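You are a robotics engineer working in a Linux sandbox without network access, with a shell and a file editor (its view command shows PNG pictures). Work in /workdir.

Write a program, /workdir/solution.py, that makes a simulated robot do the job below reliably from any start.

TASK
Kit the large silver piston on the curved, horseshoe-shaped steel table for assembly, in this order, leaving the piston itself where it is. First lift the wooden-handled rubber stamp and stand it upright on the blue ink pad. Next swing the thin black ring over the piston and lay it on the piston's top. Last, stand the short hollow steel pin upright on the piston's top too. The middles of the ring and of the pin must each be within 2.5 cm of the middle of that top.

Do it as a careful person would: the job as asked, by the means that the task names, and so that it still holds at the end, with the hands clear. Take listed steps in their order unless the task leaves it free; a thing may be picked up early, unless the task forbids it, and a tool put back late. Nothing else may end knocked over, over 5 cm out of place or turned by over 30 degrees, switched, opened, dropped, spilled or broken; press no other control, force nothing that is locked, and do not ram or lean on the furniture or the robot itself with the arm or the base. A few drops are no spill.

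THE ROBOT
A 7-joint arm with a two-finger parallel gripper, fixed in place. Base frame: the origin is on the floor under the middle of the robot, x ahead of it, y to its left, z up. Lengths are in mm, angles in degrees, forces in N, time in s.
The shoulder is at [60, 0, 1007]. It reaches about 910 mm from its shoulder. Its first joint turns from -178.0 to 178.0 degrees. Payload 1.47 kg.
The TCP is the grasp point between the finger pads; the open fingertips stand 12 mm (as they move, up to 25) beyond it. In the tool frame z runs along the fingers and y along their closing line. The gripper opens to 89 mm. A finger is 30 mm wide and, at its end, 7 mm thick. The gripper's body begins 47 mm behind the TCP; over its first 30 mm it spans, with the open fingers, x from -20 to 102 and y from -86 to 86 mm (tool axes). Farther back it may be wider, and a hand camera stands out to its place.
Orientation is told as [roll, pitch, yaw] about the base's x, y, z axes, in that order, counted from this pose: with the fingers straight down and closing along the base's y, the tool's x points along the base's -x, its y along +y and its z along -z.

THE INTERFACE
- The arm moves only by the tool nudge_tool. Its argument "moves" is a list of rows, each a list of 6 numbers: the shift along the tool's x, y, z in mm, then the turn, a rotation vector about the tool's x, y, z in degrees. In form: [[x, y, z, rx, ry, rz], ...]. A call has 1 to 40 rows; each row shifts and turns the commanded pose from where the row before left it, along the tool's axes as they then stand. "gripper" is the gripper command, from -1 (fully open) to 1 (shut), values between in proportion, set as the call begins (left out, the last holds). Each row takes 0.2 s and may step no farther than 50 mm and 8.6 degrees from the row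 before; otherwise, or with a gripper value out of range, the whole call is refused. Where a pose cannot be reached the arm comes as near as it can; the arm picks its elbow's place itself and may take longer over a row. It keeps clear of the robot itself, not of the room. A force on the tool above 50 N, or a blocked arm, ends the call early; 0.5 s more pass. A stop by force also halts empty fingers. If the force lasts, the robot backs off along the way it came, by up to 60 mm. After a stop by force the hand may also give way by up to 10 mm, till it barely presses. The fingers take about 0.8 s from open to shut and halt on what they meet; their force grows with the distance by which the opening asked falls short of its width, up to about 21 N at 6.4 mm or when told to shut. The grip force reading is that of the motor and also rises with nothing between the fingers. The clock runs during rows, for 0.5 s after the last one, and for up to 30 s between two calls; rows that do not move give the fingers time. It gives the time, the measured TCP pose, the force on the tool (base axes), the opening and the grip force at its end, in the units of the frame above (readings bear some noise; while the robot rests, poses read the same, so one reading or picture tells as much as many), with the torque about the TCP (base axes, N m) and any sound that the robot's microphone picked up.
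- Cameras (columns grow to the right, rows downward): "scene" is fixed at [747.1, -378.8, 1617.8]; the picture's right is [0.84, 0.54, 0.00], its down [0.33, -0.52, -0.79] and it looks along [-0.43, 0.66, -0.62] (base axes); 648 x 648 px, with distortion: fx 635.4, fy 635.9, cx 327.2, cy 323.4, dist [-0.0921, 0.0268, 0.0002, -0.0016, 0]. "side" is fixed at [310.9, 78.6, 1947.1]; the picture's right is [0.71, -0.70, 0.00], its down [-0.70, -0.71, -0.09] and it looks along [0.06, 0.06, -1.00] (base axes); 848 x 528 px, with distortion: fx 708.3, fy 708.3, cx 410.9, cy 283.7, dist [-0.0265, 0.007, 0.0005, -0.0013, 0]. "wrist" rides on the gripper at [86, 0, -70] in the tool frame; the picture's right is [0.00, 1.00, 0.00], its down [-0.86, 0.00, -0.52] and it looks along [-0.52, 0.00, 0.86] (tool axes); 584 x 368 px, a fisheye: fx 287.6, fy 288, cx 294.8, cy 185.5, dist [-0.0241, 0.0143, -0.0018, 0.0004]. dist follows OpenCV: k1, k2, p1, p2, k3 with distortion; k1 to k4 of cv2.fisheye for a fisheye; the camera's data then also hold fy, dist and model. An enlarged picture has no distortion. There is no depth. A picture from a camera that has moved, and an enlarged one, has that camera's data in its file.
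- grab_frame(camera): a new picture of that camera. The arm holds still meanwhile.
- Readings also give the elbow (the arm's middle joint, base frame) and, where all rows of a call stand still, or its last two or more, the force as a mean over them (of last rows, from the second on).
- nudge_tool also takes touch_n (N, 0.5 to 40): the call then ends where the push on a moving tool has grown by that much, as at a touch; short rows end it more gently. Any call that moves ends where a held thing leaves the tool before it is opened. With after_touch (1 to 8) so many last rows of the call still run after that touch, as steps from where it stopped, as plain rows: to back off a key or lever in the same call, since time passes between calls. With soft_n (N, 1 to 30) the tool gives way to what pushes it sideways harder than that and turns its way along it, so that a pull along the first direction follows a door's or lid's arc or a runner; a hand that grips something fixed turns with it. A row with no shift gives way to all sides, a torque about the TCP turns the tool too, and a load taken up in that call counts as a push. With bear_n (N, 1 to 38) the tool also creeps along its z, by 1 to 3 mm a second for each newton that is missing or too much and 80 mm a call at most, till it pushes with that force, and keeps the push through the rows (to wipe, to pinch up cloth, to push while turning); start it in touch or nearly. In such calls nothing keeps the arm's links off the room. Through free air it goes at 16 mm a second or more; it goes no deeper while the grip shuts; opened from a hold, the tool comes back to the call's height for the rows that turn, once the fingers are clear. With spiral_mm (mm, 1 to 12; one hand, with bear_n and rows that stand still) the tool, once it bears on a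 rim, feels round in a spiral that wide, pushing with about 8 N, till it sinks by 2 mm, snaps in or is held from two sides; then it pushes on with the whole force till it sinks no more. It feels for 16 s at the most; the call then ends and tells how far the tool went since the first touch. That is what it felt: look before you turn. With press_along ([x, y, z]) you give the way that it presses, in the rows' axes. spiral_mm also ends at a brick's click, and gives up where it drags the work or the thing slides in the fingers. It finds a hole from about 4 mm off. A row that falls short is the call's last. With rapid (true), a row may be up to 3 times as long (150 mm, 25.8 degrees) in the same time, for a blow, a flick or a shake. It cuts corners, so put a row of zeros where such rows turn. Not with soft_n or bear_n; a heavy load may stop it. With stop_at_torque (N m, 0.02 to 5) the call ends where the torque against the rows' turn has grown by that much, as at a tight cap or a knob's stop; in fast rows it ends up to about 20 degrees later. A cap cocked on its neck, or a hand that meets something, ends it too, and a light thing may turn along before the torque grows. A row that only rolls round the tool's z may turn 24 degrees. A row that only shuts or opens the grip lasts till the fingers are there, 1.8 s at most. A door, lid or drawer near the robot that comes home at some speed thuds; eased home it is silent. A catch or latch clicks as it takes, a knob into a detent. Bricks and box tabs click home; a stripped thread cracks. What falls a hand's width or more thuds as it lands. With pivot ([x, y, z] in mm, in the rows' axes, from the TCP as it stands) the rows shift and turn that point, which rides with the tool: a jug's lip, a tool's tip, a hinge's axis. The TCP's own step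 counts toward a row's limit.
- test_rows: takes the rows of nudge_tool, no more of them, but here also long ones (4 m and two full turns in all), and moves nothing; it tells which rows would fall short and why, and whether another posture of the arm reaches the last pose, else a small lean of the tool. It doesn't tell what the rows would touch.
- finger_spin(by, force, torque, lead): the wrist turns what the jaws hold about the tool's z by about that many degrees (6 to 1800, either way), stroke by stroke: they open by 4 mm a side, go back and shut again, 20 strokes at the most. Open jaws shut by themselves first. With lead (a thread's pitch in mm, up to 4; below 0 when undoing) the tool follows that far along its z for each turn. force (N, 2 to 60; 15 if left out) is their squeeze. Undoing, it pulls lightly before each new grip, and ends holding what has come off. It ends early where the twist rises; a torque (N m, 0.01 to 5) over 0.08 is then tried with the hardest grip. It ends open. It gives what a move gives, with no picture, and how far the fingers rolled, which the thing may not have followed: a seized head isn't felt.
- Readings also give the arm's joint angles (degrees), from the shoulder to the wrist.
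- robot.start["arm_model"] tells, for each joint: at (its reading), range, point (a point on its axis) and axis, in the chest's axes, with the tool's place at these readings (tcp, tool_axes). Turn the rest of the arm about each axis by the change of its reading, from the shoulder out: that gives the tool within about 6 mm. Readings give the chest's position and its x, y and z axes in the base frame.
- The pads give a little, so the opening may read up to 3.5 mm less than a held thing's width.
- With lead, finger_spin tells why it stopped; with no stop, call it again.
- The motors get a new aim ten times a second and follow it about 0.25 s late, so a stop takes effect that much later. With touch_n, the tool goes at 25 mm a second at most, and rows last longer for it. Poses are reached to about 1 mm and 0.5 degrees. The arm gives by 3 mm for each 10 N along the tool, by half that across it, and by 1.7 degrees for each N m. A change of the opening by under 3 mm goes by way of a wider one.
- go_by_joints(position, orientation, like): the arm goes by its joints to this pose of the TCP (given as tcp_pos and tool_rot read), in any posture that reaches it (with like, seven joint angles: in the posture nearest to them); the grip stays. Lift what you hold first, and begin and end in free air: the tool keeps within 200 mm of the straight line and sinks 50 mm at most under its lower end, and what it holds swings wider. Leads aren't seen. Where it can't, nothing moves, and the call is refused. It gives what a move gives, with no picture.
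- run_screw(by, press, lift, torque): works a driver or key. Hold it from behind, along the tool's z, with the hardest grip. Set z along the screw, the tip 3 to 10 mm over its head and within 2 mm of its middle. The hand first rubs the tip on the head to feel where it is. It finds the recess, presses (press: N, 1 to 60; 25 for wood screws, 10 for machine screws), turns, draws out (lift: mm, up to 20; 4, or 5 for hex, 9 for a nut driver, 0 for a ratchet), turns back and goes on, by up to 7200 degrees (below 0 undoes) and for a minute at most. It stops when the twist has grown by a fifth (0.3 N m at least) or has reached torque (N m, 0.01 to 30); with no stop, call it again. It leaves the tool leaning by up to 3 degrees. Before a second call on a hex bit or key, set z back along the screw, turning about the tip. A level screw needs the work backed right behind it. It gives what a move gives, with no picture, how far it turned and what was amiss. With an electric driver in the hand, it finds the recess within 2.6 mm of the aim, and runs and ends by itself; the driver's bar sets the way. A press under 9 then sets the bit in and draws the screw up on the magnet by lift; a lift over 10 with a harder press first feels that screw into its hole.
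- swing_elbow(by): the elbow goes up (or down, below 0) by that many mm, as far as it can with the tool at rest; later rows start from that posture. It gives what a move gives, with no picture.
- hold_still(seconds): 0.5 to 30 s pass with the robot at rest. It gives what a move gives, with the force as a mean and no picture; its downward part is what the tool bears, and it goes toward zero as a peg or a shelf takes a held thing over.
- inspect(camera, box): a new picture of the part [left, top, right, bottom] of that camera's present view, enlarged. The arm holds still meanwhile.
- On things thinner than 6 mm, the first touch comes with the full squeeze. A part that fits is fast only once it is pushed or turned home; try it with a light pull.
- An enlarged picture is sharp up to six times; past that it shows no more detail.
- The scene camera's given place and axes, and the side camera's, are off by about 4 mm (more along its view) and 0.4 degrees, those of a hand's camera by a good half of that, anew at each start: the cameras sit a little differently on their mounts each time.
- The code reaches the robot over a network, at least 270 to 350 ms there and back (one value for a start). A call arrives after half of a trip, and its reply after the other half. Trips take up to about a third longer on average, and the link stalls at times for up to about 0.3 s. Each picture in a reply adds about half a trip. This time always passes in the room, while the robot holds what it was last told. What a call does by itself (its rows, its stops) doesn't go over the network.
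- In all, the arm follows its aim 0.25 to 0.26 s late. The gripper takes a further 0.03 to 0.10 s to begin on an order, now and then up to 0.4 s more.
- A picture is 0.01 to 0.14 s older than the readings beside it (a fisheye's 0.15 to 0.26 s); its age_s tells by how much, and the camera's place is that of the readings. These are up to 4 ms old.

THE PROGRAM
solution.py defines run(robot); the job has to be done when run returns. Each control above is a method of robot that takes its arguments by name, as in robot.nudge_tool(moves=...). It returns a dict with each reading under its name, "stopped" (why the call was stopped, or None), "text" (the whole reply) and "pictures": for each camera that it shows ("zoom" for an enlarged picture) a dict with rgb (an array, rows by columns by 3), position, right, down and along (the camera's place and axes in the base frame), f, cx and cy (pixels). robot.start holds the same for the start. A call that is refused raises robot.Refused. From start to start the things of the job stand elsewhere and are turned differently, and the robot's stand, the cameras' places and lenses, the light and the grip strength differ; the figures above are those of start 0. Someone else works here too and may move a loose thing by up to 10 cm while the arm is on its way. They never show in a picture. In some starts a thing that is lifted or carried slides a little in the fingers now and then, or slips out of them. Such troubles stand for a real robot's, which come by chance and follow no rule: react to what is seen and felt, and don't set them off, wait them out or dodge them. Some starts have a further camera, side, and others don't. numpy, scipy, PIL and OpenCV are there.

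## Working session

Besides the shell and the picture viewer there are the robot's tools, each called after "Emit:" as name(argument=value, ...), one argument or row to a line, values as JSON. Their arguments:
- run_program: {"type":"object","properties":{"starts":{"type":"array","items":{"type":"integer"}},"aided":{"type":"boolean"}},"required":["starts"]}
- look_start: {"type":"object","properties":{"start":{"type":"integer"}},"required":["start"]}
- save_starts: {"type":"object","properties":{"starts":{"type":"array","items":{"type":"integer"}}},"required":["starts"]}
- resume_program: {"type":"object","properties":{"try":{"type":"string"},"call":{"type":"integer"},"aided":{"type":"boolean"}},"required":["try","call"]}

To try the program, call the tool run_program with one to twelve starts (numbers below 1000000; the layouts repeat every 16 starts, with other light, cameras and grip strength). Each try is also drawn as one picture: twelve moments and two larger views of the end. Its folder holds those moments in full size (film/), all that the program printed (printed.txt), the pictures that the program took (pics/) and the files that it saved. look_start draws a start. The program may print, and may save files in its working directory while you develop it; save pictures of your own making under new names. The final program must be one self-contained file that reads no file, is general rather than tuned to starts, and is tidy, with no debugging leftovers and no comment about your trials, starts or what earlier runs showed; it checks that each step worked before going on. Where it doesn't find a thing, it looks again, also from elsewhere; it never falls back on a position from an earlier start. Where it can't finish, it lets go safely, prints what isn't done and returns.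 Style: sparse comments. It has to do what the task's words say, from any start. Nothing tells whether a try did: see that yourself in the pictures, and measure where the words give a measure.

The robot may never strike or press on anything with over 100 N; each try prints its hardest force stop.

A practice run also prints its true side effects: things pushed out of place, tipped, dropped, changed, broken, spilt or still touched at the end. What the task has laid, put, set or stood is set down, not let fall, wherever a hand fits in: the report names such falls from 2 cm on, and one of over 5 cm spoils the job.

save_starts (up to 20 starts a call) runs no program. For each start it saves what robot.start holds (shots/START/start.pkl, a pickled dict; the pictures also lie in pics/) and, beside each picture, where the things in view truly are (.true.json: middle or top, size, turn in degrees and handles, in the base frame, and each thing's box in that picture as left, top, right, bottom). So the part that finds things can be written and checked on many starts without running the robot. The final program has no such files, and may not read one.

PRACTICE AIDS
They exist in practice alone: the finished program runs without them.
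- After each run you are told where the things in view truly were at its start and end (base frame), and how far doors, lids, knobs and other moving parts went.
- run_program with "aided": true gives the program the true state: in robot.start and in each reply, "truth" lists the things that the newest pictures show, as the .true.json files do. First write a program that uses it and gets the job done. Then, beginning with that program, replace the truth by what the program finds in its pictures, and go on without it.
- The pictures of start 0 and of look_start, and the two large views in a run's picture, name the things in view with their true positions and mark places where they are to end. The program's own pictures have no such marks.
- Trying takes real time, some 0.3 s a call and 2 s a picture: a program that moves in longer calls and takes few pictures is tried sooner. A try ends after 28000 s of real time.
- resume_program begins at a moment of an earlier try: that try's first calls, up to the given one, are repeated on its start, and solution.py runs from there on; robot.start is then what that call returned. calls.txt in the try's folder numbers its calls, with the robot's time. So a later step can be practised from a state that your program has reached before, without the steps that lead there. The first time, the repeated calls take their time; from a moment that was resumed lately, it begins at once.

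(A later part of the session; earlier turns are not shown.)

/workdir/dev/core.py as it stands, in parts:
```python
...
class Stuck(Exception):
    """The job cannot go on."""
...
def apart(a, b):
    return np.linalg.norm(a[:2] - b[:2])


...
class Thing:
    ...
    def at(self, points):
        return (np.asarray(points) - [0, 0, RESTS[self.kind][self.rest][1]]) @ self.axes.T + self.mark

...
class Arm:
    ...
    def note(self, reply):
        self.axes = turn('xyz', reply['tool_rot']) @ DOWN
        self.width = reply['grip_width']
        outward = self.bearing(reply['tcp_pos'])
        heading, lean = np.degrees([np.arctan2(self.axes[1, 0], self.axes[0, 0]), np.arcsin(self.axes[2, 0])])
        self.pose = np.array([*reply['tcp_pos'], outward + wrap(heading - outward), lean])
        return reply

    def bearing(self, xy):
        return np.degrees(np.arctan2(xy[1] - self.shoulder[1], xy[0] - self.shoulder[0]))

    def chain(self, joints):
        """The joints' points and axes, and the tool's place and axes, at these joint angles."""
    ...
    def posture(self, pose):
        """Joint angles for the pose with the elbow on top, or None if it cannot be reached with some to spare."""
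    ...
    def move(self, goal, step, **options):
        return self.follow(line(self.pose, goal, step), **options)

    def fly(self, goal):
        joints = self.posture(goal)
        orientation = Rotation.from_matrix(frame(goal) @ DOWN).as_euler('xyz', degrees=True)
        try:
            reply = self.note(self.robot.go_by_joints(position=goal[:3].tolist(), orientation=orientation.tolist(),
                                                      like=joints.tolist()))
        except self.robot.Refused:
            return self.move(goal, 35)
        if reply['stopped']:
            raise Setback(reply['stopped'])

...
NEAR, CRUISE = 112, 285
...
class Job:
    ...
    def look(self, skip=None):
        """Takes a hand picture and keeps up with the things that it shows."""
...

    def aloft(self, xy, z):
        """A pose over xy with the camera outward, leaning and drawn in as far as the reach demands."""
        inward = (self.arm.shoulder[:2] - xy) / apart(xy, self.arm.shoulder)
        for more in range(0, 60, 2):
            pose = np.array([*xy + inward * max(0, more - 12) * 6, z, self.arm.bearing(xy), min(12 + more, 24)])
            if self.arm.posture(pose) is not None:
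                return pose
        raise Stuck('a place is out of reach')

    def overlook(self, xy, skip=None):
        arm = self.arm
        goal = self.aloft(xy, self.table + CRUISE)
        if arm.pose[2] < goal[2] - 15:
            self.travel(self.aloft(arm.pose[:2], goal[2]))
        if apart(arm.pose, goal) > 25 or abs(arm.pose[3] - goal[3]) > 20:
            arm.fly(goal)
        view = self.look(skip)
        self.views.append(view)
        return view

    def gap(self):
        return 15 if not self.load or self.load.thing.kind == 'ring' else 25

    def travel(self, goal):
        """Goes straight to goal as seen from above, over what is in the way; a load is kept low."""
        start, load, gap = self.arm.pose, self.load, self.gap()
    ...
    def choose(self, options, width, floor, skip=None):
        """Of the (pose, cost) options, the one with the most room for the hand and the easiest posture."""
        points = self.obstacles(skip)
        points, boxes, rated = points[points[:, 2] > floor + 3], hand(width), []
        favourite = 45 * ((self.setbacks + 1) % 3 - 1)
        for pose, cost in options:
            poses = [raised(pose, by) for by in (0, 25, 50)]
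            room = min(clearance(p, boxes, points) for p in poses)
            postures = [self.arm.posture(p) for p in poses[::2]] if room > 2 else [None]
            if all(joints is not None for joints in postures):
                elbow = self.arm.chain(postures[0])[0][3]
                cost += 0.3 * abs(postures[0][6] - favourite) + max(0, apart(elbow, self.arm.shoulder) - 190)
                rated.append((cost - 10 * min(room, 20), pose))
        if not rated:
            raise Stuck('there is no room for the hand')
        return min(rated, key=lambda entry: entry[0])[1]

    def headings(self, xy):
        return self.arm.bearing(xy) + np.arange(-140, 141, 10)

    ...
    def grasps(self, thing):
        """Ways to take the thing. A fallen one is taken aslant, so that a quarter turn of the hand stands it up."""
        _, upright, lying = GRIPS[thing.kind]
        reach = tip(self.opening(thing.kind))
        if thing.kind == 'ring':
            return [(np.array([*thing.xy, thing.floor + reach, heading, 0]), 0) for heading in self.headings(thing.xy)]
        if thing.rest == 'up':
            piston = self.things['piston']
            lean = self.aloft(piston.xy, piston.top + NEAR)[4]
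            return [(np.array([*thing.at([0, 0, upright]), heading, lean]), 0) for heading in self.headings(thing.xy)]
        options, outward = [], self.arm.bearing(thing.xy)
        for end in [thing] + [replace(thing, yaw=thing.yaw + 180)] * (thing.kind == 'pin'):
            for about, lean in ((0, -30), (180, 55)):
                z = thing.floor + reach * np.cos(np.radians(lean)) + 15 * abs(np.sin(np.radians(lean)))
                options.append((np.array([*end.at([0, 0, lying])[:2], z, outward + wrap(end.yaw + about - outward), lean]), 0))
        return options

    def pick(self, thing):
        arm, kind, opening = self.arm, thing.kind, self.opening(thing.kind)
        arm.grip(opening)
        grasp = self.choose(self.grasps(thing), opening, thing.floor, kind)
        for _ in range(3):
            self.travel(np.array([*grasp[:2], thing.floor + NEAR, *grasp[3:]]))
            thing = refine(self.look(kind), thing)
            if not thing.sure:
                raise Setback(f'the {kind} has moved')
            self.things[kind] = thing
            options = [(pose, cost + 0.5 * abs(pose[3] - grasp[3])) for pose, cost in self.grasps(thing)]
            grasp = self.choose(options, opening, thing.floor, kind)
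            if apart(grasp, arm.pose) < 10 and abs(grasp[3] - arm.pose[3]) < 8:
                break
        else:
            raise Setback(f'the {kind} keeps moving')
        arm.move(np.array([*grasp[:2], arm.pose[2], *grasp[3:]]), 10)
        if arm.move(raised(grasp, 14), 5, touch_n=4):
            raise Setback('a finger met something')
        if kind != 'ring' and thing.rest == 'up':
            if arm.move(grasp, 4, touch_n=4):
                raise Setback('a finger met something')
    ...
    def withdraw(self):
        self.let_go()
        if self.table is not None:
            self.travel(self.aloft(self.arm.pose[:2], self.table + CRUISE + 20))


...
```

```bash
cd /workdir && python - <<'EOF'
import re
s = open('dev/core.py').read()
old = s[s.index("    def aloft(self, xy, z):"):s.index("    def gap(self):")]
new = '''    def aloft(self, xy, z):
        """A pose about over xy with the camera outward, leaning and drawn in as far as the reach demands."""
        shoulder = self.arm.shoulder
        radius = apart(xy, shoulder)
        for more in range(0, 60, 2):
            share = (max(radius, 335) - max(0, more - 12) * 6) / radius
            pose = np.array([*shoulder[:2] + share * (xy - shoulder[:2]), z, self.arm.bearing(xy), min(12 + more, 24)])
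            if self.arm.posture(pose) is not None:
                return pose
        raise Stuck('a place is out of reach')

    def rise(self):
        arm, goal = self.arm, self.aloft(self.arm.pose[:2], self.table + CRUISE)
        if arm.pose[2] < goal[2] - 15:
            unturned = np.r_[goal[:3], arm.pose[3:]]
            self.travel(goal if arm.posture(unturned) is None else unturned)

    def overlook(self, xy, skip=None):
        self.rise()
        self.arm.fly(self.aloft(xy, self.table + CRUISE))
        view = self.look(skip)
        self.views.append(view)
        return view

'''
s = s.replace(old, new)
s = s.replace('''    def fly(self, goal):
        joints = self.posture(goal)
''', '''    def fly(self, goal):
        """Goes by the joints, so that the elbow ends on top; does nothing if that is out of reach or hardly a move."""
        joints = self.posture(goal)
        if joints is None or (np.linalg.norm((goal - self.pose)[:3]) < 25 and np.abs(joints - self.joints).max() < 15):
            return
''')
s = s.replace('''        self.width = reply['grip_width']
''', '''        self.width, self.joints = reply['grip_width'], np.array(reply['joint angles'])
''')
s = s.replace('''                elbow = self.arm.chain(postures[0])[0][3]
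                cost += 0.3 * abs(postures[0][6] - favourite) + max(0, apart(elbow, self.arm.shoulder) - 190)
''', '''                # Leaning far back, the upper arm would come down on what stands behind the robot.
                cost += 0.3 * abs(postures[0][6] - favourite) + 6 * max(0, -30 - postures[0][1])
''')
s = s.replace('''            lean = self.aloft(piston.xy, piston.top + NEAR)[4]
            return [(np.array([*thing.at([0, 0, upright]), heading, lean]), 0) for heading in self.headings(thing.xy)]
''', '''            leans = self.aloft(piston.xy, piston.top + NEAR)[4], 24
            return [(np.array([*thing.at([0, 0, upright]), heading, lean]), lean)
                    for heading, lean in product(self.headings(thing.xy), leans)]
''')
s = s.replace('''        for _ in range(3):
            self.travel(np.array([*grasp[:2], thing.floor + NEAR, *grasp[3:]]))
''', '''        arm.fly(np.r_[arm.pose[:3], grasp[3:]])
        for _ in range(3):
            self.travel(np.array([*grasp[:2], thing.floor + NEAR, *grasp[3:]]))
''')
s = s.replace('''            options = [(pose, cost + 0.5 * abs(pose[3] - grasp[3])) for pose, cost in self.grasps(thing)]
            grasp = self.choose(options, opening, thing.floor, kind)
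            if apart(grasp, arm.pose) < 10 and abs(grasp[3] - arm.pose[3]) < 8:
''', '''            options = [(pose, cost + 2 * np.abs(pose - grasp)[3:].sum()) for pose, cost in self.grasps(thing)]
            grasp = self.choose(options, opening, thing.floor, kind)
            if apart(grasp, arm.pose) < 10 and np.abs(grasp - arm.pose)[3:].max() < 8:
''')
s = s.replace('''            self.travel(self.aloft(self.arm.pose[:2], self.table + CRUISE + 20))
''', '''            self.rise()
''')
open('dev/core.py', 'w').write(s)
EOF
cat dev/core.py dev/footer.py > solution.py; python -c "import ast;ast.parse(open('solution.py').read())"; cat runs/012_start0/out.txt | cut -c1-200 | head -150
```

```text
> find_piston()
 #1 go_by_joints position=[612.1, 95.9, 1233.9] t9.7 [612.2, 95.7, 1233.3] [0.0, 11.9, -170.4] F-0.2 w88.8/0.1 j[11, 18, -1, 52, 0, 98, 0]
          TRUE rubber stamp [615.0, 105.0, 1103.0] yaw 0.0 tilt 0 rel [2.8, 9.3, -130.3]
          TRUE ink pad [266.0, 219.0, 951.0] yaw 29.0 tilt 0 rel [-346.2, 123.3, -282.3]
          TRUE piston ring [447.0, 122.0, 947.0] yaw -75.0 tilt 0 rel [-165.2, 26.3, -286.3]
          TRUE large piston [615.0, 105.0, 1007.0] yaw 25.0 tilt 0 rel [2.8, 9.3, -226.3]
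          TRUE piston pin [121.0, 239.0, 975.0] yaw -107.0 tilt 0 rel [-491.2, 143.3, -258.3]
 #2 grab_frame camera=wrist
 #3 inspect camera=wrist box=[161, 35, 412 ..4]
 refine(view, <stamp up 613.9,104.0 z1063.9 yaw0 s0.59>) = <stamp up 613.9,104.0 z1063.9 yaw0 s0.89> 0.1s
> find(ring)
 search([view, view, view ..4], ring, [613.9, 104.0], 700) = [<ring up 443.9,120.0 z940.9 yaw0 s1.26>, <ring up 611.9,100.0 z1063.9 yaw0 s0.71>, <ring up 271.9,228.0 z940.9 yaw0 s0.47> ..17] 1.1s
 #4 go_by_joints position=[443.9, 120.0, 1225.9] t14.8 [443.0, 120.3, 1225.8] [0.1, 12.2, -162.6] F-0.1 w88.8/0.0 j[14, -18, 2, 96, 1, 90, -1]
 #5 grab_frame camera=wrist
  #6 inspect camera=wrist box=[224, 72, 365 ..4]
  refine(view, <ring up 443.9,120.0 z940.9 yaw0 s1.26>) = <ring up 446.3,121.2 z940.9 yaw0 s0.87> 0.0s
 confirm(view, <ring up 443.9,120.0 z940.9 yaw0 s1.26>) = <ring up 446.3,121.2 z940.9 yaw0 s0.87> 0.1s
find(ring) = <ring up 446.3,121.2 z940.9 yaw0 s0.87> 1.2s
> find(pin)
 search([view, view, view ..5], pin, [613.9, 104.0], 700) = [<pin up 115.9,240.0 z940.9 yaw0 s0.88>, <pin up 119.9,356.0 z940.9 yaw0 s0.31>, <pin up 281.9,34.0 z940.9 yaw0 s0.26> ..55] 3.3s
 #7 go_by_joints position=[115.9, 240.0, 1225.9] t21.3 [115.3, 239.4, 1225.8] [0.0, 12.2, -103.1] F0.8 w88.8/0.0 j[74, -45, 1, 113, 1, 100, -1]
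 #8 grab_frame camera=wrist
 refine(view, <ring up 446.3,121.2 z940.9 yaw0 s0.87>) = <ring up 444.5,125.4 z940.9 yaw0 s0.56> 0.0s
  #9 inspect camera=wrist box=[236, 93, 354 ..4]
  refine(view, <pin up 115.9,240.0 z940.9 yaw0 s0.88>) = <pin up 121.3,238.8 z940.9 yaw0 s0.86> 0.0s
 confirm(view, <pin up 115.9,240.0 z940.9 yaw0 s0.88>) = <pin up 121.3,238.8 z940.9 yaw0 s0.86> 0.0s
find(pin) = <pin up 121.3,238.8 z940.9 yaw0 s0.86> 3.4s
> find(pad)
 search([view, view, view ..6], pad, [613.9, 104.0], 700) = [<pad up 265.9,216.0 z940.9 yaw30 s1.80>, <pad up 265.9,222.0 z940.9 yaw30 s1.58>, <pad up 251.9,214.0 z940.9 yaw30 s1.11> ..17] 12.1s
 #10 go_by_joints position=[265.9, 216.0, 1225.9] t36.1 [266.9, 215.4, 1226.3] [0.0, 12.1, -133.7] F0.3 w88.8/0.1 j[45, -36, 1, 109, 1, 95, -1]
 #11 grab_frame camera=wrist
 refine(view, <ring up 444.5,125.4 z940.9 yaw0 s0.56>) = <ring up 445.1,123.6 z940.9 yaw0 s0.83> 0.0s
 refine(view, <pin up 121.3,238.8 z940.9 yaw0 s0.86>) = <pin up 120.7,238.2 z940.9 yaw0 s0.83> 0.0s
  #12 inspect camera=wrist box=[210, 58, 380 ..4]
  refine(view, <pad up 265.9,216.0 z940.9 yaw30 s1.80>) = <pad up 265.9,218.4 z940.9 yaw30 s0.96> 0.1s
 confirm(view, <pad up 265.9,216.0 z940.9 yaw30 s1.80>) = <pad up 265.9,218.4 z940.9 yaw30 s0.96> 0.1s
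find(pad) = <pad up 265.9,218.4 z940.9 yaw30 s0.96> 12.3s
search([view, view, view ..7], bolt, [613.9, 104.0], 400) = [<bolt up 485.9,200.0 z940.9 yaw0 s1.28>, <bolt up 491.9,200.0 z940.9 yaw0 s0.81>, <bolt up 565.9,280.0 z940.9 yaw0 s0.30> ..6] 1.0s
> find(stamp)
 #13 go_by_joints position=[613.9, 104.0, 1225.9] t41.2 [613.5, 105.1, 1227.1] [0.2, 12.1, -169.2] F0.4 w88.8/0.1 j[11, 17, 0, 55, 0, 96, 0]
 #14 grab_frame camera=wrist
 refine(view, <piston up 613.9,104.0 z940.9 yaw0 s0.94>) = <piston up 614.5,104.6 z940.9 yaw0 s0.92> 0.0s
 refine(view, <ring up 445.1,123.6 z940.9 yaw0 s0.83>) = <ring up 447.5,121.2 z940.9 yaw0 s0.69> 0.0s
 refine(view, <bolt up 485.9,200.0 z940.9 yaw0 s1.28>) = <bolt up 487.7,201.2 z940.9 yaw0 s0.74> 0.0s
  #15 inspect camera=wrist box=[181, 73, 410 ..4]
  refine(view, <stamp up 613.9,104.0 z1063.9 yaw0 s0.89>) = <stamp up 613.9,104.6 z1063.9 yaw0 s0.89> 0.1s
 confirm(view, <stamp up 613.9,104.0 z1063.9 yaw0 s0.89>) = <stamp up 613.9,104.6 z1063.9 yaw0 s0.89> 0.1s
find(stamp) = <stamp up 613.9,104.6 z1063.9 yaw0 s0.89> 0.2s
> pick(<stamp up 613.9,104.6 z1063.9 yaw0 s0.89>)
 #16 nudge_tool moves=4 gripper=-0.3 t45.2 [614.0, 103.8, 1225.9] [0.2, 12.0, -169.2] F0.2 w57.9/0.0 j[11, 17, 0, 55, 0, 96, 0]
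 choose([[[613.9, 104.6, 1117.9, -129.3, 12.0], 0], [[613.9, 104.6, 1117.9, -119.3, 12.0], 0], [[613.9, 104.6, 1117.9, -109.3, 12.0], 0] ..29], 58, 1063.9, stamp) = [613.9, 104.6, 1117.9, 10.7, 12.0] 
 > travel([613.9, 104.6, 1175.9, 10.7, 12.0])
  #17 nudge_tool moves=4 t46.9 [613.6, 105.4, 1176.0] [-0.3, 11.8, -169.3] F0.9 w57.9/0.1 j[10, 11, 0, 72, 0, 85, 0]
 #18 grab_frame camera=wrist
 refine(view, <piston up 614.5,104.6 z940.9 yaw0 s0.92>) = <piston up 613.9,104.6 z940.9 yaw0 s0.82> 0.0s
 refine(view, <ring up 447.5,121.2 z940.9 yaw0 s0.69>) = <ring up 446.9,120.6 z940.9 yaw0 s0.51> 0.0s
 refine(view, <stamp up 613.9,104.6 z1063.9 yaw0 s0.89>) = <stamp up 613.9,104.6 z1063.9 yaw0 s0.86> 0.0s
 choose([[[613.9, 104.6, 1117.9, -129.3, 12.0], 70.0], [[613.9, 104.6, 1117.9, -119.3, 12.0], 65.0], [[613.9, 104.6, 1117.9, -109.3, 12.0], 60.0] ..29], 58, 1063.9, stamp) = [613.9, 104.6, 1117.9, 10.
 #19 nudge_tool moves=1 t48.7 [614.2, 104.5, 1175.9] [0.2, 12.0, -169.7] F0.2 w57.9/0.1 j[11, 11, 0, 72, 0, 85, 0]
 #20 nudge_tool moves=9 touch_n=4 t51.3 [614.6, 104.5, 1131.4] [0.0, 12.3, -169.2] F-0.9 w57.9/0.0 j[10, 8, 0, 84, 0, 76, 0]
 #21 nudge_tool moves=4 touch_n=4 t53.0 [613.8, 103.9, 1117.8] [0.0, 12.3, -169.2] F0.4 w57.9/0.1 j[10, 7, 0, 87, 0, 73, 0]
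 #22 nudge_tool moves=4 gripper=1.0 t55.0 [613.6, 103.9, 1118.1] [0.2, 11.9, -169.2] F0.4 w28.4/20.2 j[10, 8, 0, 86, 0, 74, 0]
 #23 nudge_tool moves=6 t57.1 [614.2, 104.5, 1146.7] [-0.3, 11.7, -169.3] F-0.2 w28.4/20.9 j[10, 9, 0, 80, 0, 80, 0]
          TRUE rubber stamp [615.0, 105.0, 1132.0] yaw 0.0 tilt 1 rel [0.8, 0.5, -14.7]
> put_on(pad)
 choose([[[265.9, 218.4, 1008.1, -93.3, 12.0], 42.6], [[265.9, 218.4, 1008.1, -83.3, 12.0], 48.6], [[265.9, 218.4, 1008.1, -73.3, 12.0], 54.6] ..29], 58, 953.9) = [265.9, 218.4, 1008.1, 46.7, 12.0] 0.
 > travel([265.9, 218.4, 1041.1, 46.7, 12.0])
  #24 nudge_tool moves=26 t63.2 [266.9, 218.7, 1040.2] [0.2, 12.2, -133.2] F-2.0 w28.4/21.1 j[29, -48, 12, 146, 11, 69, -11]
          TRUE rubber stamp [267.0, 220.0, 1025.0] yaw 36.0 tilt 1 rel [0.1, 1.3, -15.2]
 #25 grab_frame camera=wrist
 refine(view, <ring up 446.9,120.6 z940.9 yaw0 s0.51>) = <ring up 445.1,123.6 z940.9 yaw0 s0.80> 0.0s
 refine(view, <bolt up 487.7,201.2 z940.9 yaw0 s0.74>) = <bolt up 487.1,201.8 z940.9 yaw0 s0.74> 0.0s
 refine(view, <pad up 265.9,218.4 z940.9 yaw30 s0.96>) = <pad up 265.9,219.0 z940.9 yaw30 s0.61> 0.1s
 > lower([265.9, 219.0, 1008.1, 46.7, 12.0], [265.9, 219.0], 953.9)
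  #26 nudge_tool moves=1 t64.9 [265.5, 218.7, 1039.9] [0.2, 12.2, -133.2] F-0.6 w28.4/21.3 j[30, -48, 12, 146, 12, 69, -11]
  #27 nudge_tool moves=20 touch_n=2.5 t69.3 [266.2, 219.4, 1008.4] [-0.2, 12.0, -133.3] F0.4 w28.4/21.1 j[30, -48, 13, 151, 12, 64, -11] | stopped in row 18: the force on the tool changed by as much a
          TRUE rubber stamp [267.0, 221.0, 993.0] yaw 36.0 tilt 1 rel [0.8, 1.6, -15.4]
  #28 nudge_tool moves=4 gripper=-0.3 t71.4 [266.3, 219.4, 1008.4] [-0.2, 12.0, -133.3] F-0.6 w58.0/0.0 j[30, -48, 13, 151, 12, 64, -11]
  #29 nudge_tool moves=5 t73.2 [265.3, 219.2, 1054.2] [-0.2, 12.0, -133.3] F0.5 w58.0/0.3 j[29, -48, 12, 143, 11, 72, -11]
> find(stamp)
 > travel([265.3, 219.2, 1225.9, 46.9, 12.0])
  #30 nudge_tool moves=8 t75.7 [265.9, 220.3, 1226.7] [0.3, 11.9, -133.2] F1.1 w58.0/0.0 j[28, -36, 10, 108, 8, 96, -9]
 #31 grab_frame camera=wrist
 refine(view, <ring up 445.1,123.6 z940.9 yaw0 s0.80>) = <ring up 446.3,123.0 z940.9 yaw0 s0.81> 0.0s
 refine(view, <pad up 265.9,219.0 z940.9 yaw30 s0.61>) = <pad up 265.9,219.0 z940.9 yaw30 s0.55> 0.1s
 refine(view, <bolt up 487.1,201.8 z940.9 yaw0 s0.74>) = <bolt up 487.1,203.0 z940.9 yaw0 s0.84> 0.0s
  #32 inspect camera=wrist box=[216, 75, 373 ..4]
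  refine(view, <stamp up 265.9,219.0 z953.9 yaw36 s1.00>) = <stamp up 265.9,220.2 z953.9 yaw36 s0.91> 0.1s
 confirm(view, <stamp up 265.9,219.0 z953.9 yaw36 s1.00>) = <stamp up 265.9,220.2 z953.9 yaw36 s0.91> 0.1s
find(stamp) = <stamp up 265.9,220.2 z953.9 yaw36 s0.91> 0.2s
> find(ring)
 #33 go_by_joints position=[446.3, 123.0, 1225.9] t78.5 [446.4, 122.4, 1225.1] [0.0, 12.1, -162.3] F-0.3 w58.0/0.1 j[15, -18, 2, 95, 1, 90, -1]
 #34 grab_frame camera=wrist
 refine(view, <bolt up 487.1,203.0 z940.9 yaw0 s0.84>) = <bolt up 487.1,202.4 z940.9 yaw0 s0.87> 0.0s
  #35 inspect camera=wrist box=[225, 72, 365 ..4]
  refine(view, <ring up 446.3,123.0 z940.9 yaw0 s0.81>) = <ring up 446.9,121.2 z940.9 yaw0 s0.87> 0.0s
 confirm(view, <ring up 446.3,123.0 z940.9 yaw0 s0.81>) = <ring up 446.9,121.2 z940.9 yaw0 s0.87> 0.0s
find(ring) = <ring up 446.9,121.2 z940.9 yaw0 s0.87> 0.1s
> pick(<ring up 446.9,121.2 z940.9 yaw0 s0.87>)
 #36 nudge_tool moves=4 gripper=-1.0 t81.7 [446.3, 123.1, 1226.2] [0.0, 12.0, -162.4] F0.3 w89.0/0.1 j[15, -18, 2, 95, 1, 90, -1]
 choose([[[446.9, 121.2, 952.9, -122.6, 0.0], 0], [[446.9, 121.2, 952.9, -112.6, 0.0], 0], [[446.9, 121.2, 952.9, -102.6, 0.0], 0] ..29], 88.9, 940.9, ring) = [446.9, 121.2, 952.9, 47.4, 0.0] 0.1s
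 > travel([446.9, 121.2, 1052.9, 47.4, 0.0])
  #37 nudge_tool moves=8 t84.2 [446.3, 122.0, 1051.8] [0.1, 0.1, -132.5] F0.3 w89.0/0.1 j[19, -14, -1, 118, 0, 76, -30]
 #38 grab_frame camera=wrist
 refine(view, <bolt up 487.1,202.4 z940.9 yaw0 s0.87>) = <bolt up 486.5,200.0 z940.9 yaw0 s0.82> 0.0s
 refine(view, <ring up 446.9,121.2 z940.9 yaw0 s0.87>) = <ring up 446.3,120.6 z940.9 yaw0 s0.78> 0.0s
 choose([[[446.3, 120.6, 952.9, -122.7, 0.0], 85.0], [[446.3, 120.6, 952.9, -112.7, 0.0], 80.0], [[446.3, 120.6, 952.9, -102.7, 0.0], 75.0] ..29], 88.9, 940.9, ring) = [446.3, 120.6, 952.9, 47.3, 0.0]
 #39 nudge_tool moves=1 t85.9 [446.2, 120.1, 1052.0] [0.1, 0.2, -132.5] F-0.4 w89.0/0.0 j[19, -15, -1, 118, 0, 76, -30]
 #40 nudge_tool moves=18 touch_n=4 t90.4 [446.4, 119.9, 968.4] [0.0, -0.3, -132.5] F0.1 w89.0/0.0 j[18, -12, -1, 129, 0, 63, -30]
 #41 nudge_tool moves=14 touch_n=2.5 t92.7 [447.2, 119.0, 957.2] [0.0, -0.3, -133.0] F0.7 w89.0/0.0 j[18, -11, -1, 131, 0, 61, -30] | stopped in row 7: the force on the tool changed by as much as was 
 #42 nudge_tool moves=4 gripper=-0.6 t94.7 [447.9, 119.5, 962.3] [0.0, 0.1, -133.0] F8.3 w75.5/10.2 j[18, -12, -1, 130, 0, 61, -30]
 #43 nudge_tool moves=4 t96.4 [444.9, 120.2, 975.8] [0.0, -0.1, -132.5] F-0.1 w75.5/9.7 j[18, -13, -1, 129, 0, 64, -30]
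          TRUE piston ring [446.0, 122.0, 961.0] yaw -75.0 tilt 0 rel [1.1, 1.8, -14.8]
> put_on(piston)
 choose([[[613.9, 104.6, 1085.3, -129.3, 0.0], 17.7], [[614.6, 105.4, 1085.3, -129.3, 3.0], 47.7], [[615.3, 106.3, 1085.2, -129.3, 6.0], 77.7] ..174], 88.9, 1063.9) = [613.9, 104.6, 1085.3, 10.7, 0.0]
 > travel([613.9, 104.6, 1108.3, 10.7, 0.0])
  #44 nudge_tool moves=19 t101.4 [614.0, 104.9, 1107.1] [0.0, -0.3, -169.3] F-0.1 w75.5/9.5 j[14, 20, -4, 68, 1, 92, -1]
          TRUE piston ring [615.0, 106.0, 1092.0] yaw -112.0 tilt 0 rel [1.0, 1.1, -15.1]
 #45 grab_frame camera=wrist
 refine(view, <piston up 613.9,104.6 z940.9 yaw0 s0.82>) = <piston up 613.3,103.4 z940.9 yaw0 s0.72> 0.0s
 > lower([613.3, 103.4, 1085.3, 10.7, 0.0], [613.3, 103.4], 1063.9)
  #46 nudge_tool moves=1 t103.0 [613.3, 103.4, 1107.6] [-0.2, 0.2, -169.2] F-0.5 w75.5/10.0 j[14, 19, -4, 69, 2, 92, -1]
          TRUE piston ring [615.0, 104.0, 1092.0] yaw -112.0 tilt 0 rel [1.7, 0.6, -15.6]
  #47 nudge_tool moves=16 touch_n=2.5 t106.5 [614.1, 103.1, 1087.3] [0.2, 0.2, -169.2] F0.7 w75.5/9.4 j[14, 18, -4, 74, 1, 88, -1] | stopped in row 14: the force on the tool changed by as much as was 
          TRUE piston ring [615.0, 104.0, 1072.0] yaw -112.0 tilt 0 rel [0.9, 0.9, -15.3]
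  #48 nudge_tool moves=4 gripper=-1.0 t108.4 [612.7, 103.6, 1087.5] [0.2, 0.2, -169.2] F-0.2 w88.7/0.0 j[14, 18, -4, 74, 1, 88, -1]
          TRUE piston ring [615.0, 104.0, 1071.0] yaw -112.0 tilt 2 rel [2.3, 0.4, -16.5]
  #49 nudge_tool moves=5 t110.2 [613.7, 103.9, 1131.9] [-0.3, 0.1, -169.7] F-0.4 w88.7/0.1 j[13, 22, -4, 62, 2, 97, 0]
> find(ring)
 > travel([613.7, 103.9, 1225.9, 10.6, 12.0])
  #50 nudge_tool moves=6 t112.3 [613.3, 106.1, 1227.3] [0.2, 11.8, -169.3] F0.1 w88.7/0.2 j[14, 18, -4, 54, 1, 97, 0]
 #51 grab_frame camera=wrist
 refine(view, <piston up 613.3,103.4 z940.9 yaw0 s0.72>) = <piston up 614.5,104.0 z940.9 yaw0 s0.92> 0.0s
 refine(view, <bolt up 486.5,200.0 z940.9 yaw0 s0.82>) = <bolt up 487.7,200.6 z940.9 yaw0 s0.76> 0.0s
  #52 inspect camera=wrist box=[194, 64, 399 ..4]
  refine(view, <ring up 613.3,103.4 z1063.9 yaw-37 s1.00>) = <ring up 615.1,102.2 z1063.9 yaw-37 s0.91> 0.0s
  black_all_round(view, <ring up 615.1,102.2 z1063.9 yaw-37 s0.91>) = True 0.0s
 confirm(view, <ring up 613.3,103.4 z1063.9 yaw-37 s1.00>) = <ring up 615.1,102.2 z1063.9 yaw-37 s0.91> 0.0s
find(ring) = <ring up 615.1,102.2 z1063.9 yaw-37 s0.91> 0.1s
> find(pin)
 #53 go_by_joints position=[120.7, 238.2, 1225.9] t115.9 [120.2, 237.9, 1225.1] [0.1, 11.8, -104.5] F0.3 w88.7/0.1 j[73, -45, 1, 113, 1, 100, -1]
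 #54 grab_frame camera=wrist
 refine(view, <pad up 265.9,219.0 z940.9 yaw30 s0.55>) = <pad up 265.3,220.2 z940.9 yaw30 s0.57> 0.1s
 refine(view, <bolt up 487.7,200.6 z940.9 yaw0 s0.76>) = <bolt up 487.7,204.2 z940.9 yaw0 s0.73> 0.0s
  #55 inspect camera=wrist box=[235, 92, 354 ..4]
  refine(view, <pin up 120.7,238.2 z940.9 yaw0 s0.83>) = <pin up 121.3,238.2 z940.9 yaw0 s0.87> 0.0s
 confirm(view, <pin up 120.7,238.2 z940.9 yaw0 s0.83>) = <pin up 121.3,238.2 z940.9 yaw0 s0.87> 0.0s
find(pin) = <pin up 121.3,238.2 z940.9 yaw0 s0.87> 0.2s
> pick(<pin up 121.3,238.2 z940.9 yaw0 s0.87>)
 #56 nudge_tool moves=4 gripper=-0.2 t119.1 [120.7, 238.2, 1225.3] [0.0, 11.8, -104.1] F-0.4 w51.9/0.0 j[73, -45, 1, 113, 1, 100, -2]
```

Emit:
run_program(
  starts=[16,17,21,23,26,27,30,31],
  aided=true,
)

```text
start 16: the program ran to its end; ended at 231 s after 105 calls; force stops 0; side effects: none; picture: runs/013_start16/film.png
truly, at the start (base frame, mm): rubber stamp middle [615.0, 105.0, 1103.0], turned 0.0 degrees; ink pad middle [266.0, 219.0, 951.0], turned 29.0 degrees; piston ring middle [447.0, 122.0, 947.0], turned -75.0 degrees; large piston middle [615.0, 105.0, 1007.0], turned 25.0 degrees; piston pin middle [121.0, 239.0, 975.0], turned -107.0 degrees
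truly, at the end (base frame, mm): rubber stamp middle [264.0, 230.0, 993.0], turned 178.0 degrees; ink pad middle [266.0, 219.0, 951.0], turned 29.0 degrees; piston ring middle [612.0, 105.0, 1070.0], turned -125.0 degrees; large piston middle [615.0, 105.0, 1007.0], turned 25.0 degrees; piston pin middle [610.0, 108.0, 1097.0], turned 103.0 degrees
cpu 27 ["!! put_on(piston) Setback('stopped in row 15: the held thing left the tool; the commanded ", "!! put_on(piston) Setback('stopped in row 8: the held thing left the tool; the commanded p"]

start 17: the program ran to its end; ended at 234 s after 110 calls; force stops 0; side effects: none; picture: runs/013_start17/film.png
truly, at the start (base frame, mm): rubber stamp middle [615.0, 105.0, 1103.0], turned 0.0 degrees; ink pad middle [94.0, 329.0, 951.0], turned 62.0 degrees; piston ring middle [393.0, 108.0, 947.0], turned 43.0 degrees; large piston middle [615.0, 105.0, 1007.0], turned 25.0 degrees; piston pin middle [207.0, 218.0, 975.0], turned -175.0 degrees; gauge plunger middle [-10.0, -340.0, 1122.0], slid to -0.0 (shut 0.0, open 28.0)
truly, at the end (base frame, mm): rubber stamp middle [96.0, 331.0, 993.0], turned 64.0 degrees; ink pad middle [94.0, 329.0, 951.0], turned 62.0 degrees; piston ring middle [616.0, 108.0, 1071.0], turned 37.0 degrees; large piston middle [615.0, 105.0, 1007.0], turned 25.0 degrees; piston pin middle [615.0, 109.0, 1097.0], turned -138.0 degrees
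truly, parts that move: gauge plunger slides from 0 (shut) to 28 (open) mm: -0 at the start, -0 to -0 on the way, -0 at the end
cpu 30 ["!! put_on(pad) Setback('stopped in row 26: the held thing left the tool; the commanded pos"]

start 21: the program ran to its end; ended at 192 s after 93 calls; force stops 0; side effects: none; picture: runs/013_start21/film.png
truly, at the start (base frame, mm): rubber stamp middle [665.0, 105.0, 1103.0], turned 0.0 degrees; ink pad middle [176.0, 357.0, 951.0], turned 158.0 degrees; piston ring middle [416.0, 172.0, 947.0], turned -76.0 degrees; large piston middle [665.0, 105.0, 1007.0], turned 25.0 degrees; piston pin middle [153.0, 254.0, 975.0], turned 40.0 degrees
truly, at the end (base frame, mm): rubber stamp middle [176.0, 359.0, 993.0], turned -18.0 degrees; ink pad middle [176.0, 357.0, 951.0], turned 158.0 degrees; piston ring middle [665.0, 107.0, 1071.0], turned -81.0 degrees; large piston middle [665.0, 105.0, 1007.0], turned 25.0 degrees; piston pin middle [665.0, 105.0, 1097.0], turned 61.0 degrees
cpu 24 ["!! put_on(piston) Setback('stopped in row 5: the held thing left the tool; the commanded p"]

start 23: the program ran to its end; ended at 183 s after 91 calls; force stops 0; side effects: none; picture: runs/013_start23/film.png
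truly, at the start (base frame, mm): rubber stamp middle [615.0, 105.0, 1103.0], turned 0.0 degrees; ink pad middle [100.0, 351.0, 951.0], turned -6.0 degrees; piston ring middle [426.0, 178.0, 947.0], turned -114.0 degrees; large piston middle [615.0, 105.0, 1007.0], turned 25.0 degrees; piston pin middle [320.0, 294.0, 975.0], turned -109.0 degrees
truly, at the end (base frame, mm): rubber stamp middle [101.0, 349.0, 993.0], turned -7.0 degrees; ink pad middle [100.0, 351.0, 951.0], turned -6.0 degrees; piston ring middle [615.0, 106.0, 1071.0], turned -156.0 degrees; large piston middle [615.0, 105.0, 1007.0], turned 25.0 degrees; piston pin middle [617.0, 104.0, 1097.0], turned -154.0 degrees
cpu 26 ["!! put_on(piston) Setback('stopped in row 5: the held thing left the tool; the commanded p"]

start 26: the program ran to its end; ended at 161 s after 77 calls; force stops 0; side effects: none; picture: runs/013_start26/film.png
truly, at the start (base frame, mm): rubber stamp middle [665.0, 105.0, 1103.0], turned 0.0 degrees; ink pad middle [187.0, 332.0, 951.0], turned 99.0 degrees; piston ring middle [471.0, 111.0, 947.0], turned 49.0 degrees; large piston middle [665.0, 105.0, 1007.0], turned 25.0 degrees; piston pin middle [190.0, 201.0, 975.0], turned 135.0 degrees; gauge plunger middle [40.0, -340.0, 1122.0], slid to -0.0 (shut 0.0, open 28.0)
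truly, at the end (base frame, mm): rubber stamp middle [187.0, 335.0, 993.0], turned 99.0 degrees; ink pad middle [187.0, 332.0, 951.0], turned 99.0 degrees; piston ring middle [663.0, 104.0, 1071.0], turned 54.0 degrees; large piston middle [665.0, 105.0, 1007.0], turned 25.0 degrees; piston pin middle [665.0, 105.0, 1097.0], turned -141.0 degrees
truly, parts that move: gauge plunger slides from 0 (shut) to 28 (open) mm: -0 at the start, -0 to -0 on the way, -0 at the end
cpu 24 []

start 27: the program ran to its end; ended at 160 s after 76 calls; force stops 0; side effects: none; picture: runs/013_start27/film.png
truly, at the start (base frame, mm): rubber stamp middle [615.0, 105.0, 1103.0], turned 0.0 degrees; ink pad middle [421.0, 152.0, 951.0], turned -46.0 degrees; piston ring middle [274.0, 170.0, 947.0], turned 89.0 degrees; large piston middle [615.0, 105.0, 1007.0], turned 25.0 degrees; piston pin middle [188.0, 176.0, 975.0], turned 152.0 degrees
truly, at the end (base frame, mm): rubber stamp middle [423.0, 152.0, 993.0], turned -38.0 degrees; ink pad middle [422.0, 152.0, 951.0], turned -46.0 degrees; piston ring middle [614.0, 105.0, 1071.0], turned 61.0 degrees; large piston middle [615.0, 105.0, 1007.0], turned 25.0 degrees; piston pin middle [614.0, 106.0, 1097.0], turned -22.0 degrees
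cpu 25 []

start 30: the program ran to its end; ended at 160 s after 78 calls; force stops 0; side effects: pin tipped; picture: runs/013_start30/film.png
truly, at the start (base frame, mm): rubber stamp middle [105.0, -615.0, 1103.0], turned -90.0 degrees; ink pad middle [248.0, -229.0, 951.0], turned -22.0 degrees; piston ring middle [124.0, -361.0, 947.0], turned -38.0 degrees; large piston middle [105.0, -615.0, 1007.0], turned -65.0 degrees; piston pin middle [263.0, -122.0, 975.0], turned 78.0 degrees
truly, at the end (base frame, mm): rubber stamp middle [249.0, -224.0, 993.0], turned 165.0 degrees; ink pad middle [248.0, -229.0, 951.0], turned -22.0 degrees; piston ring middle [105.0, -617.0, 1071.0], turned -39.0 degrees; large piston middle [105.0, -615.0, 1007.0], turned -65.0 degrees; piston pin middle [95.0, -569.0, 1081.0], turned -166.0 degrees
Not done: the pin on the piston (there is no room for the hand).
cpu 23 ["!! pick(<pin side 80.4,-493.6 z943.2 yaw105 s0.77>) Stuck('there is no room for the hand')"]

start 31: the program ran to its end; ended at 162 s after 77 calls; force stops 0; side effects: none; picture: runs/013_start31/film.png
truly, at the start (base frame, mm): rubber stamp middle [615.0, 105.0, 1103.0], turned 0.0 degrees; ink pad middle [234.0, 221.0, 951.0], turned -67.0 degrees; piston ring middle [421.0, 177.0, 947.0], turned 78.0 degrees; large piston middle [615.0, 105.0, 1007.0], turned 25.0 degrees; piston pin middle [144.0, 287.0, 975.0], turned 122.0 degrees
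truly, at the end (base frame, mm): rubber stamp middle [233.0, 219.0, 993.0], turned -69.0 degrees; ink pad middle [234.0, 221.0, 951.0], turned -67.0 degrees; piston ring middle [612.0, 108.0, 1071.0], turned 64.0 degrees; large piston middle [615.0, 105.0, 1007.0], turned 25.0 degrees; piston pin middle [612.0, 110.0, 1097.0], turned 179.0 degrees
cpu 24 []
```

View /workdir/runs/013_start30/film.png

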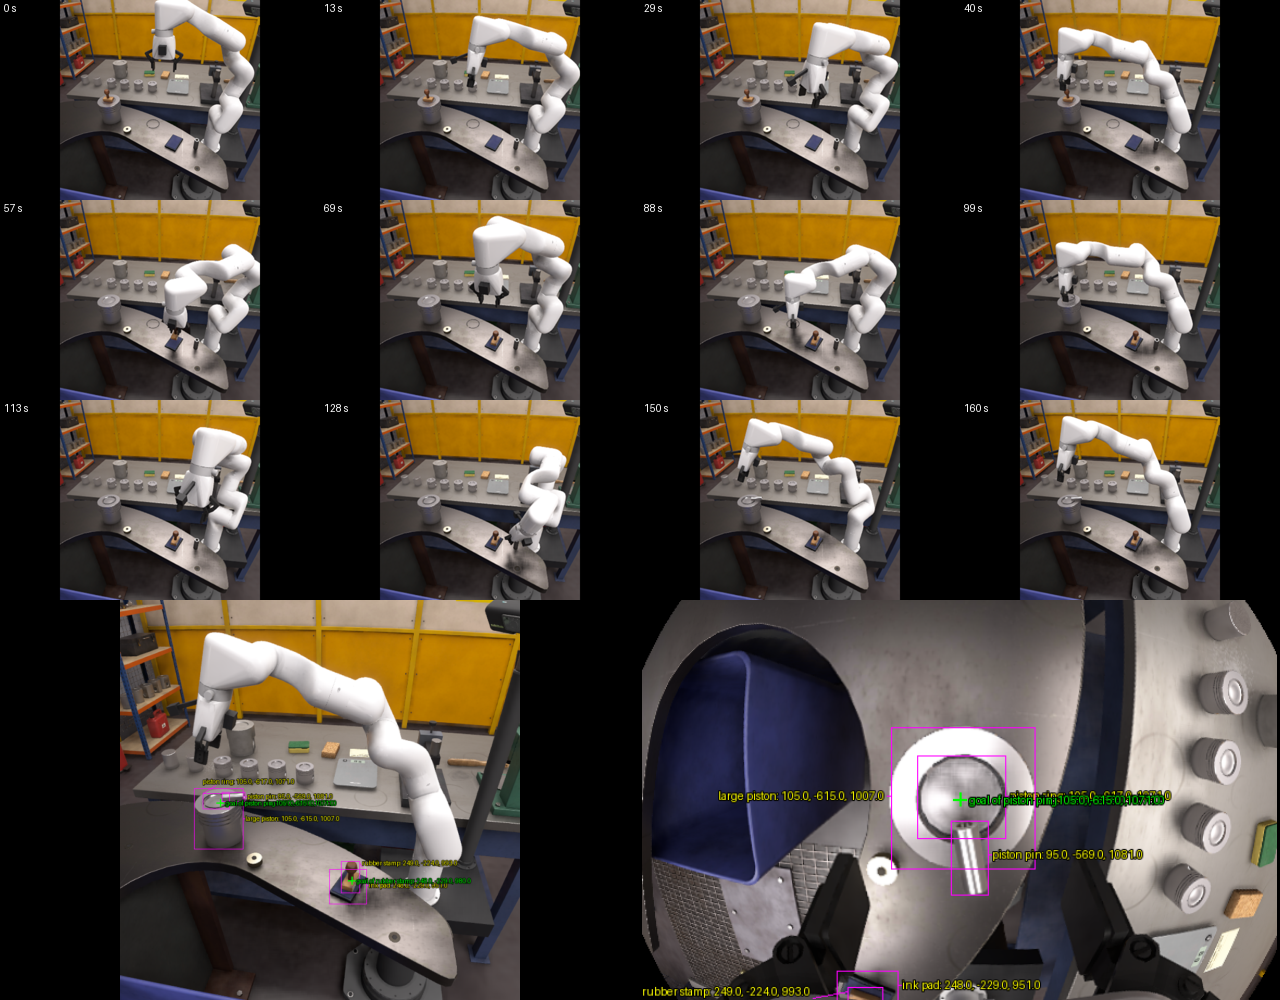

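```bash
cd /workdir && awk '/> find\(pin\)/{c++} c>=2' runs/013_start30/out.txt | cut -c1-230
```

```text
> find(pin)
 #54 go_by_joints position=[347.2, -172.6, 1228.2] t113.2 [347.1, -172.6, 1228.1] [0.0, 11.9, 148.8] F0.0 w88.7/0.1 j[-30, -30, -1, 104, 0, 94, 1]
 #55 grab_frame camera=wrist
 refine(view, <pad up 246.2,-228.0 z943.2 yaw159 s0.56>) = <pad up 246.8,-227.4 z943.2 yaw159 s0.56> 0.1s
 refine(view, <bolt up 200.4,-486.0 z943.2 yaw0 s0.79>) = <bolt up 201.6,-486.0 z943.2 yaw0 s0.79> 0.0s
  #56 inspect camera=wrist box=[242, 176, 348 ..4]
  refine(view, <pin up 264.0,-122.6 z943.2 yaw0 s0.84>) = <pin up 259.2,-122.0 z943.2 yaw0 s0.88> 0.0s
 confirm(view, <pin up 264.0,-122.6 z943.2 yaw0 s0.84>) = <pin up 259.2,-122.0 z943.2 yaw0 s0.88> 0.0s
find(pin) = <pin up 259.2,-122.0 z943.2 yaw0 s0.88> 0.1s
> pick(<pin up 259.2,-122.0 z943.2 yaw0 s0.88>)
 #57 nudge_tool moves=4 gripper=-0.2 t116.4 [347.1, -173.0, 1228.4] [-0.1, 11.9, 148.7] F-0.4 w52.1/0.1 j[-30, -30, -1, 104, 0, 94, 1]
 choose([[[259.2, -122.0, 993.2, -171.5, 12.0], 12.0], [[259.2, -122.0, 993.2, -171.5, 24.0], 24], [[259.2, -122.0, 993.2, -161.5, 12.0], 12.0] ..58], 52, 943.2, pin) = [259.2, -122.0, 993.2, -161.5, 24.0] 0.1s
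 #58 go_by_joints position=[347.1, -173.0, 1228.4] t120.2 [347.2, -173.3, 1228.1] [0.1, 24.2, 18.5] F0.7 w52.1/0.0 j[-23, -4, 4, 78, -17, 125, 135]
 > travel([259.2, -122.0, 1055.2, -161.5, 24.0])
  #59 nudge_tool moves=9 t122.8 [258.3, -123.0, 1054.7] [0.1, 23.9, 18.5] F0.7 w52.1/0.0 j[-17, -33, 0, 132, -14, 101, 144]
 #60 grab_frame camera=wrist
 refine(view, <pad up 246.8,-227.4 z943.2 yaw159 s0.56>) = <pad up 249.8,-225.6 z943.2 yaw159 s0.47> 0.1s
 refine(view, <pin up 259.2,-122.0 z943.2 yaw0 s0.88>) = <pin up 264.0,-120.2 z943.2 yaw0 s0.87> 0.0s
 choose([[[264.0, -120.2, 993.2, -170.5, 12.0], 54.0], [[264.0, -120.2, 993.2, -170.5, 24.0], 42.0], [[264.0, -120.2, 993.2, -160.5, 12.0], 38.0] ..58], 52, 943.2, pin) = [264.0, -120.2, 993.2, -160.5, 24.0] 0.2s
 #61 nudge_tool moves=1 t124.6 [265.0, -120.1, 1054.7] [0.1, 23.9, 19.6] F-0.7 w52.1/0.1 j[-17, -32, 1, 131, -13, 100, 144]
 #62 nudge_tool moves=10 touch_n=4 t127.4 [263.9, -119.7, 1007.7] [-0.5, 24.0, 19.3] F-0.6 w52.1/0.0 j[-17, -32, 1, 139, -14, 93, 146]
 #63 nudge_tool moves=4 touch_n=4 t129.0 [264.7, -119.7, 993.3] [0.1, 23.9, 19.5] F-0.2 w52.1/0.1 j[-17, -32, 1, 141, -13, 90, 146]
 #64 nudge_tool moves=4 gripper=1.0 t131.1 [264.8, -119.7, 992.8] [0.0, 23.8, 19.5] F0.2 w21.8/28.2 j[-17, -32, 1, 141, -13, 90, 146]
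 #65 nudge_tool moves=6 t133.1 [264.1, -121.2, 1022.4] [0.1, 24.2, 19.6] F-1.5 w22.2/20.2 j[-18, -32, 1, 136, -13, 95, 145]
          TRUE piston pin [265.0, -121.0, 975.0] yaw 64.0 tilt 1 rel [0.9, 0.2, -47.4]
> put_on(piston)
 choose([[[103.6, -612.8, 1115.8, -225.9, 24.0], 6.6], [[103.6, -612.8, 1115.8, -215.9, 24.0], 5.6], [[103.6, -612.8, 1115.8, -205.9, 24.0], 4.6] ..29], 52, 1066.2) = [103.6, -612.8, 1115.8, -85.9, 24.0] 0.1s
 > travel([103.6, -612.8, 1148.8, -85.9, 24.0])
  #66 nudge_tool moves=36 t141.3 [103.3, -611.9, 1146.4] [-0.2, 24.0, 94.0] F-0.5 w22.2/28.3 j[33, -26, -100, 84, -33, 68, 19]
          TRUE piston ring [102.0, -618.0, 1071.0] yaw -42.0 tilt 4 rel [-1.3, -6.1, -75.4]
          TRUE piston pin [103.0, -609.0, 1099.0] yaw 138.0 tilt 4 rel [-0.3, 2.9, -47.4]
 #67 grab_frame camera=wrist
 refine(view, <piston up 103.6,-612.8 z943.2 yaw0 s0.88>) = <piston up 103.6,-612.2 z943.2 yaw0 s0.76> 0.0s
 > lower([103.6, -612.2, 1115.8, -85.9, 24.0], [103.6, -612.2], 1066.2)
  #68 nudge_tool moves=1 t142.9 [103.2, -611.9, 1146.2] [-0.2, 24.0, 94.0] F-1.3 w22.2/27.7 j[33, -26, -100, 84, -33, 68, 19]
  #69 nudge_tool moves=20 touch_n=2.5 t144.4 [102.4, -612.8, 1145.7] [0.3, 24.1, 94.2] F-0.2 w22.2/27.7 j[33, -26, -100, 84, -34, 68, 19] | stopped in row 3: the force on the tool changed by as much as was aske
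  #70 nudge_tool moves=4 gripper=-0.2 t146.4 [102.4, -612.8, 1145.7] [0.3, 24.1, 94.2] F0.4 w52.6/0.1 j[33, -26, -100, 84, -34, 68, 19]
          TRUE piston ring [105.0, -617.0, 1071.0] yaw -39.0 tilt 5 rel [2.6, -4.2, -74.7]
          TRUE piston pin [95.0, -569.0, 1081.0] yaw -166.0 tilt 90 rel [-7.4, 43.8, -64.7]
  #71 nudge_tool moves=5 t148.4 [103.6, -613.6, 1191.6] [0.3, 24.1, 94.3] F-0.1 w52.6/0.0 j[40, -27, -103, 73, -34, 77, 17]
> find(pin)
 > travel([103.6, -613.6, 1228.2, -85.7, 24.1])
  #72 nudge_tool moves=4 t150.0 [103.0, -614.0, 1226.4] [-0.3, 24.0, 94.0] F0.4 w52.6/0.0 j[48, -29, -106, 62, -36, 84, 16]
 #73 go_by_joints position=[103.6, -612.2, 1228.2] t153.7 [103.5, -612.5, 1227.8] [0.0, 17.8, 94.0] F-0.1 w52.6/0.1 j[-85, 25, -1, 46, 0, 92, 0]
 #74 grab_frame camera=wrist
 refine(view, <piston up 103.6,-612.2 z943.2 yaw0 s0.76>) = <piston up 103.6,-612.8 z943.2 yaw0 s0.76> 0.0s
  #75 inspect camera=wrist box=[201, 112, 385 ..4]
  refine(view, <pin up 103.6,-612.2 z1066.2 yaw75 s1.00>) = <pin up 121.6,-626.6 z1066.2 yaw75 s0.33> 0.0s
 confirm(view, <pin up 103.6,-612.2 z1066.2 yaw75 s1.00>) = None 0.0s
 search([view], pin, [103.6, -612.2], 170) = [<pin side 81.6,-494.2 z943.2 yaw105 s0.40>, <pin side 201.6,-582.2 z943.2 yaw90 s0.35>, <pin side -0.4,-588.2 z943.2 yaw75 s0.32> ..14] 0.4s
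 refine(view, <pin side 81.6,-494.2 z943.2 yaw105 s0.40>) = <pin side 82.8,-493.6 z943.2 yaw105 s0.62> 0.0s
 refine(view, <pin side 201.6,-582.2 z943.2 yaw90 s0.35>) = <pin side 200.4,-573.2 z943.2 yaw96 s0.48> 0.0s
 refine(view, <pin side -0.4,-588.2 z943.2 yaw75 s0.32>) = <pin side 1.4,-582.8 z943.2 yaw78 s0.53> 0.0s
 refine(view, <pin up 79.6,-498.2 z943.2 yaw0 s0.31>) = <pin up 83.8,-497.0 z943.2 yaw0 s0.44> 0.0s
 refine(view, <pin side -56.4,-534.2 z943.2 yaw90 s0.26>) = <pin side -54.0,-534.2 z943.2 yaw90 s0.30> 0.0s
 refine(view, <pin side 107.6,-660.8 z1066.2 yaw0 s0.26>) = <pin side 110.6,-662.6 z1066.2 yaw-3 s0.30> 0.0s
  #76 inspect camera=wrist box=[251, 198, 353 ..4]
  refine(view, <pin side 82.8,-493.6 z943.2 yaw105 s0.62>) = <pin side 80.4,-493.6 z943.2 yaw105 s0.77> 0.0s
 confirm(view, <pin side 82.8,-493.6 z943.2 yaw105 s0.62>) = <pin side 80.4,-493.6 z943.2 yaw105 s0.77> 0.1s
find(pin) = <pin side 80.4,-493.6 z943.2 yaw105 s0.77> 0.8s
> pick(<pin side 80.4,-493.6 z943.2 yaw105 s0.77>)
 #77 nudge_tool moves=4 gripper=-0.2 t157.5 [103.5, -612.3, 1228.3] [0.1, 17.8, 94.0] F0.1 w52.6/0.0 j[-85, 25, -1, 46, 0, 92, 0]
  !! choose([[[76.5, -479.1, 970.0, -255.0, -30.0], 0], [[76.5, -479.1, 968.3, -75.0, 55.0], 0], [[84.3, -508.1, 970.0, -75.0, -30.0], 0] ..4], 52, 943.2, pin) Stuck('there is no room for the hand')
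 !! pick(<pin side 80.4,-493.6 z943.2 yaw105 s0.77>) Stuck('there is no room for the hand')
> let_go()
 #78 nudge_tool moves=4 gripper=-0.9 t159.6 [103.5, -612.3, 1228.3] [0.1, 17.8, 94.0] F0.9 w82.4/0.1 j[-85, 25, -1, 46, 0, 92, 0]
```

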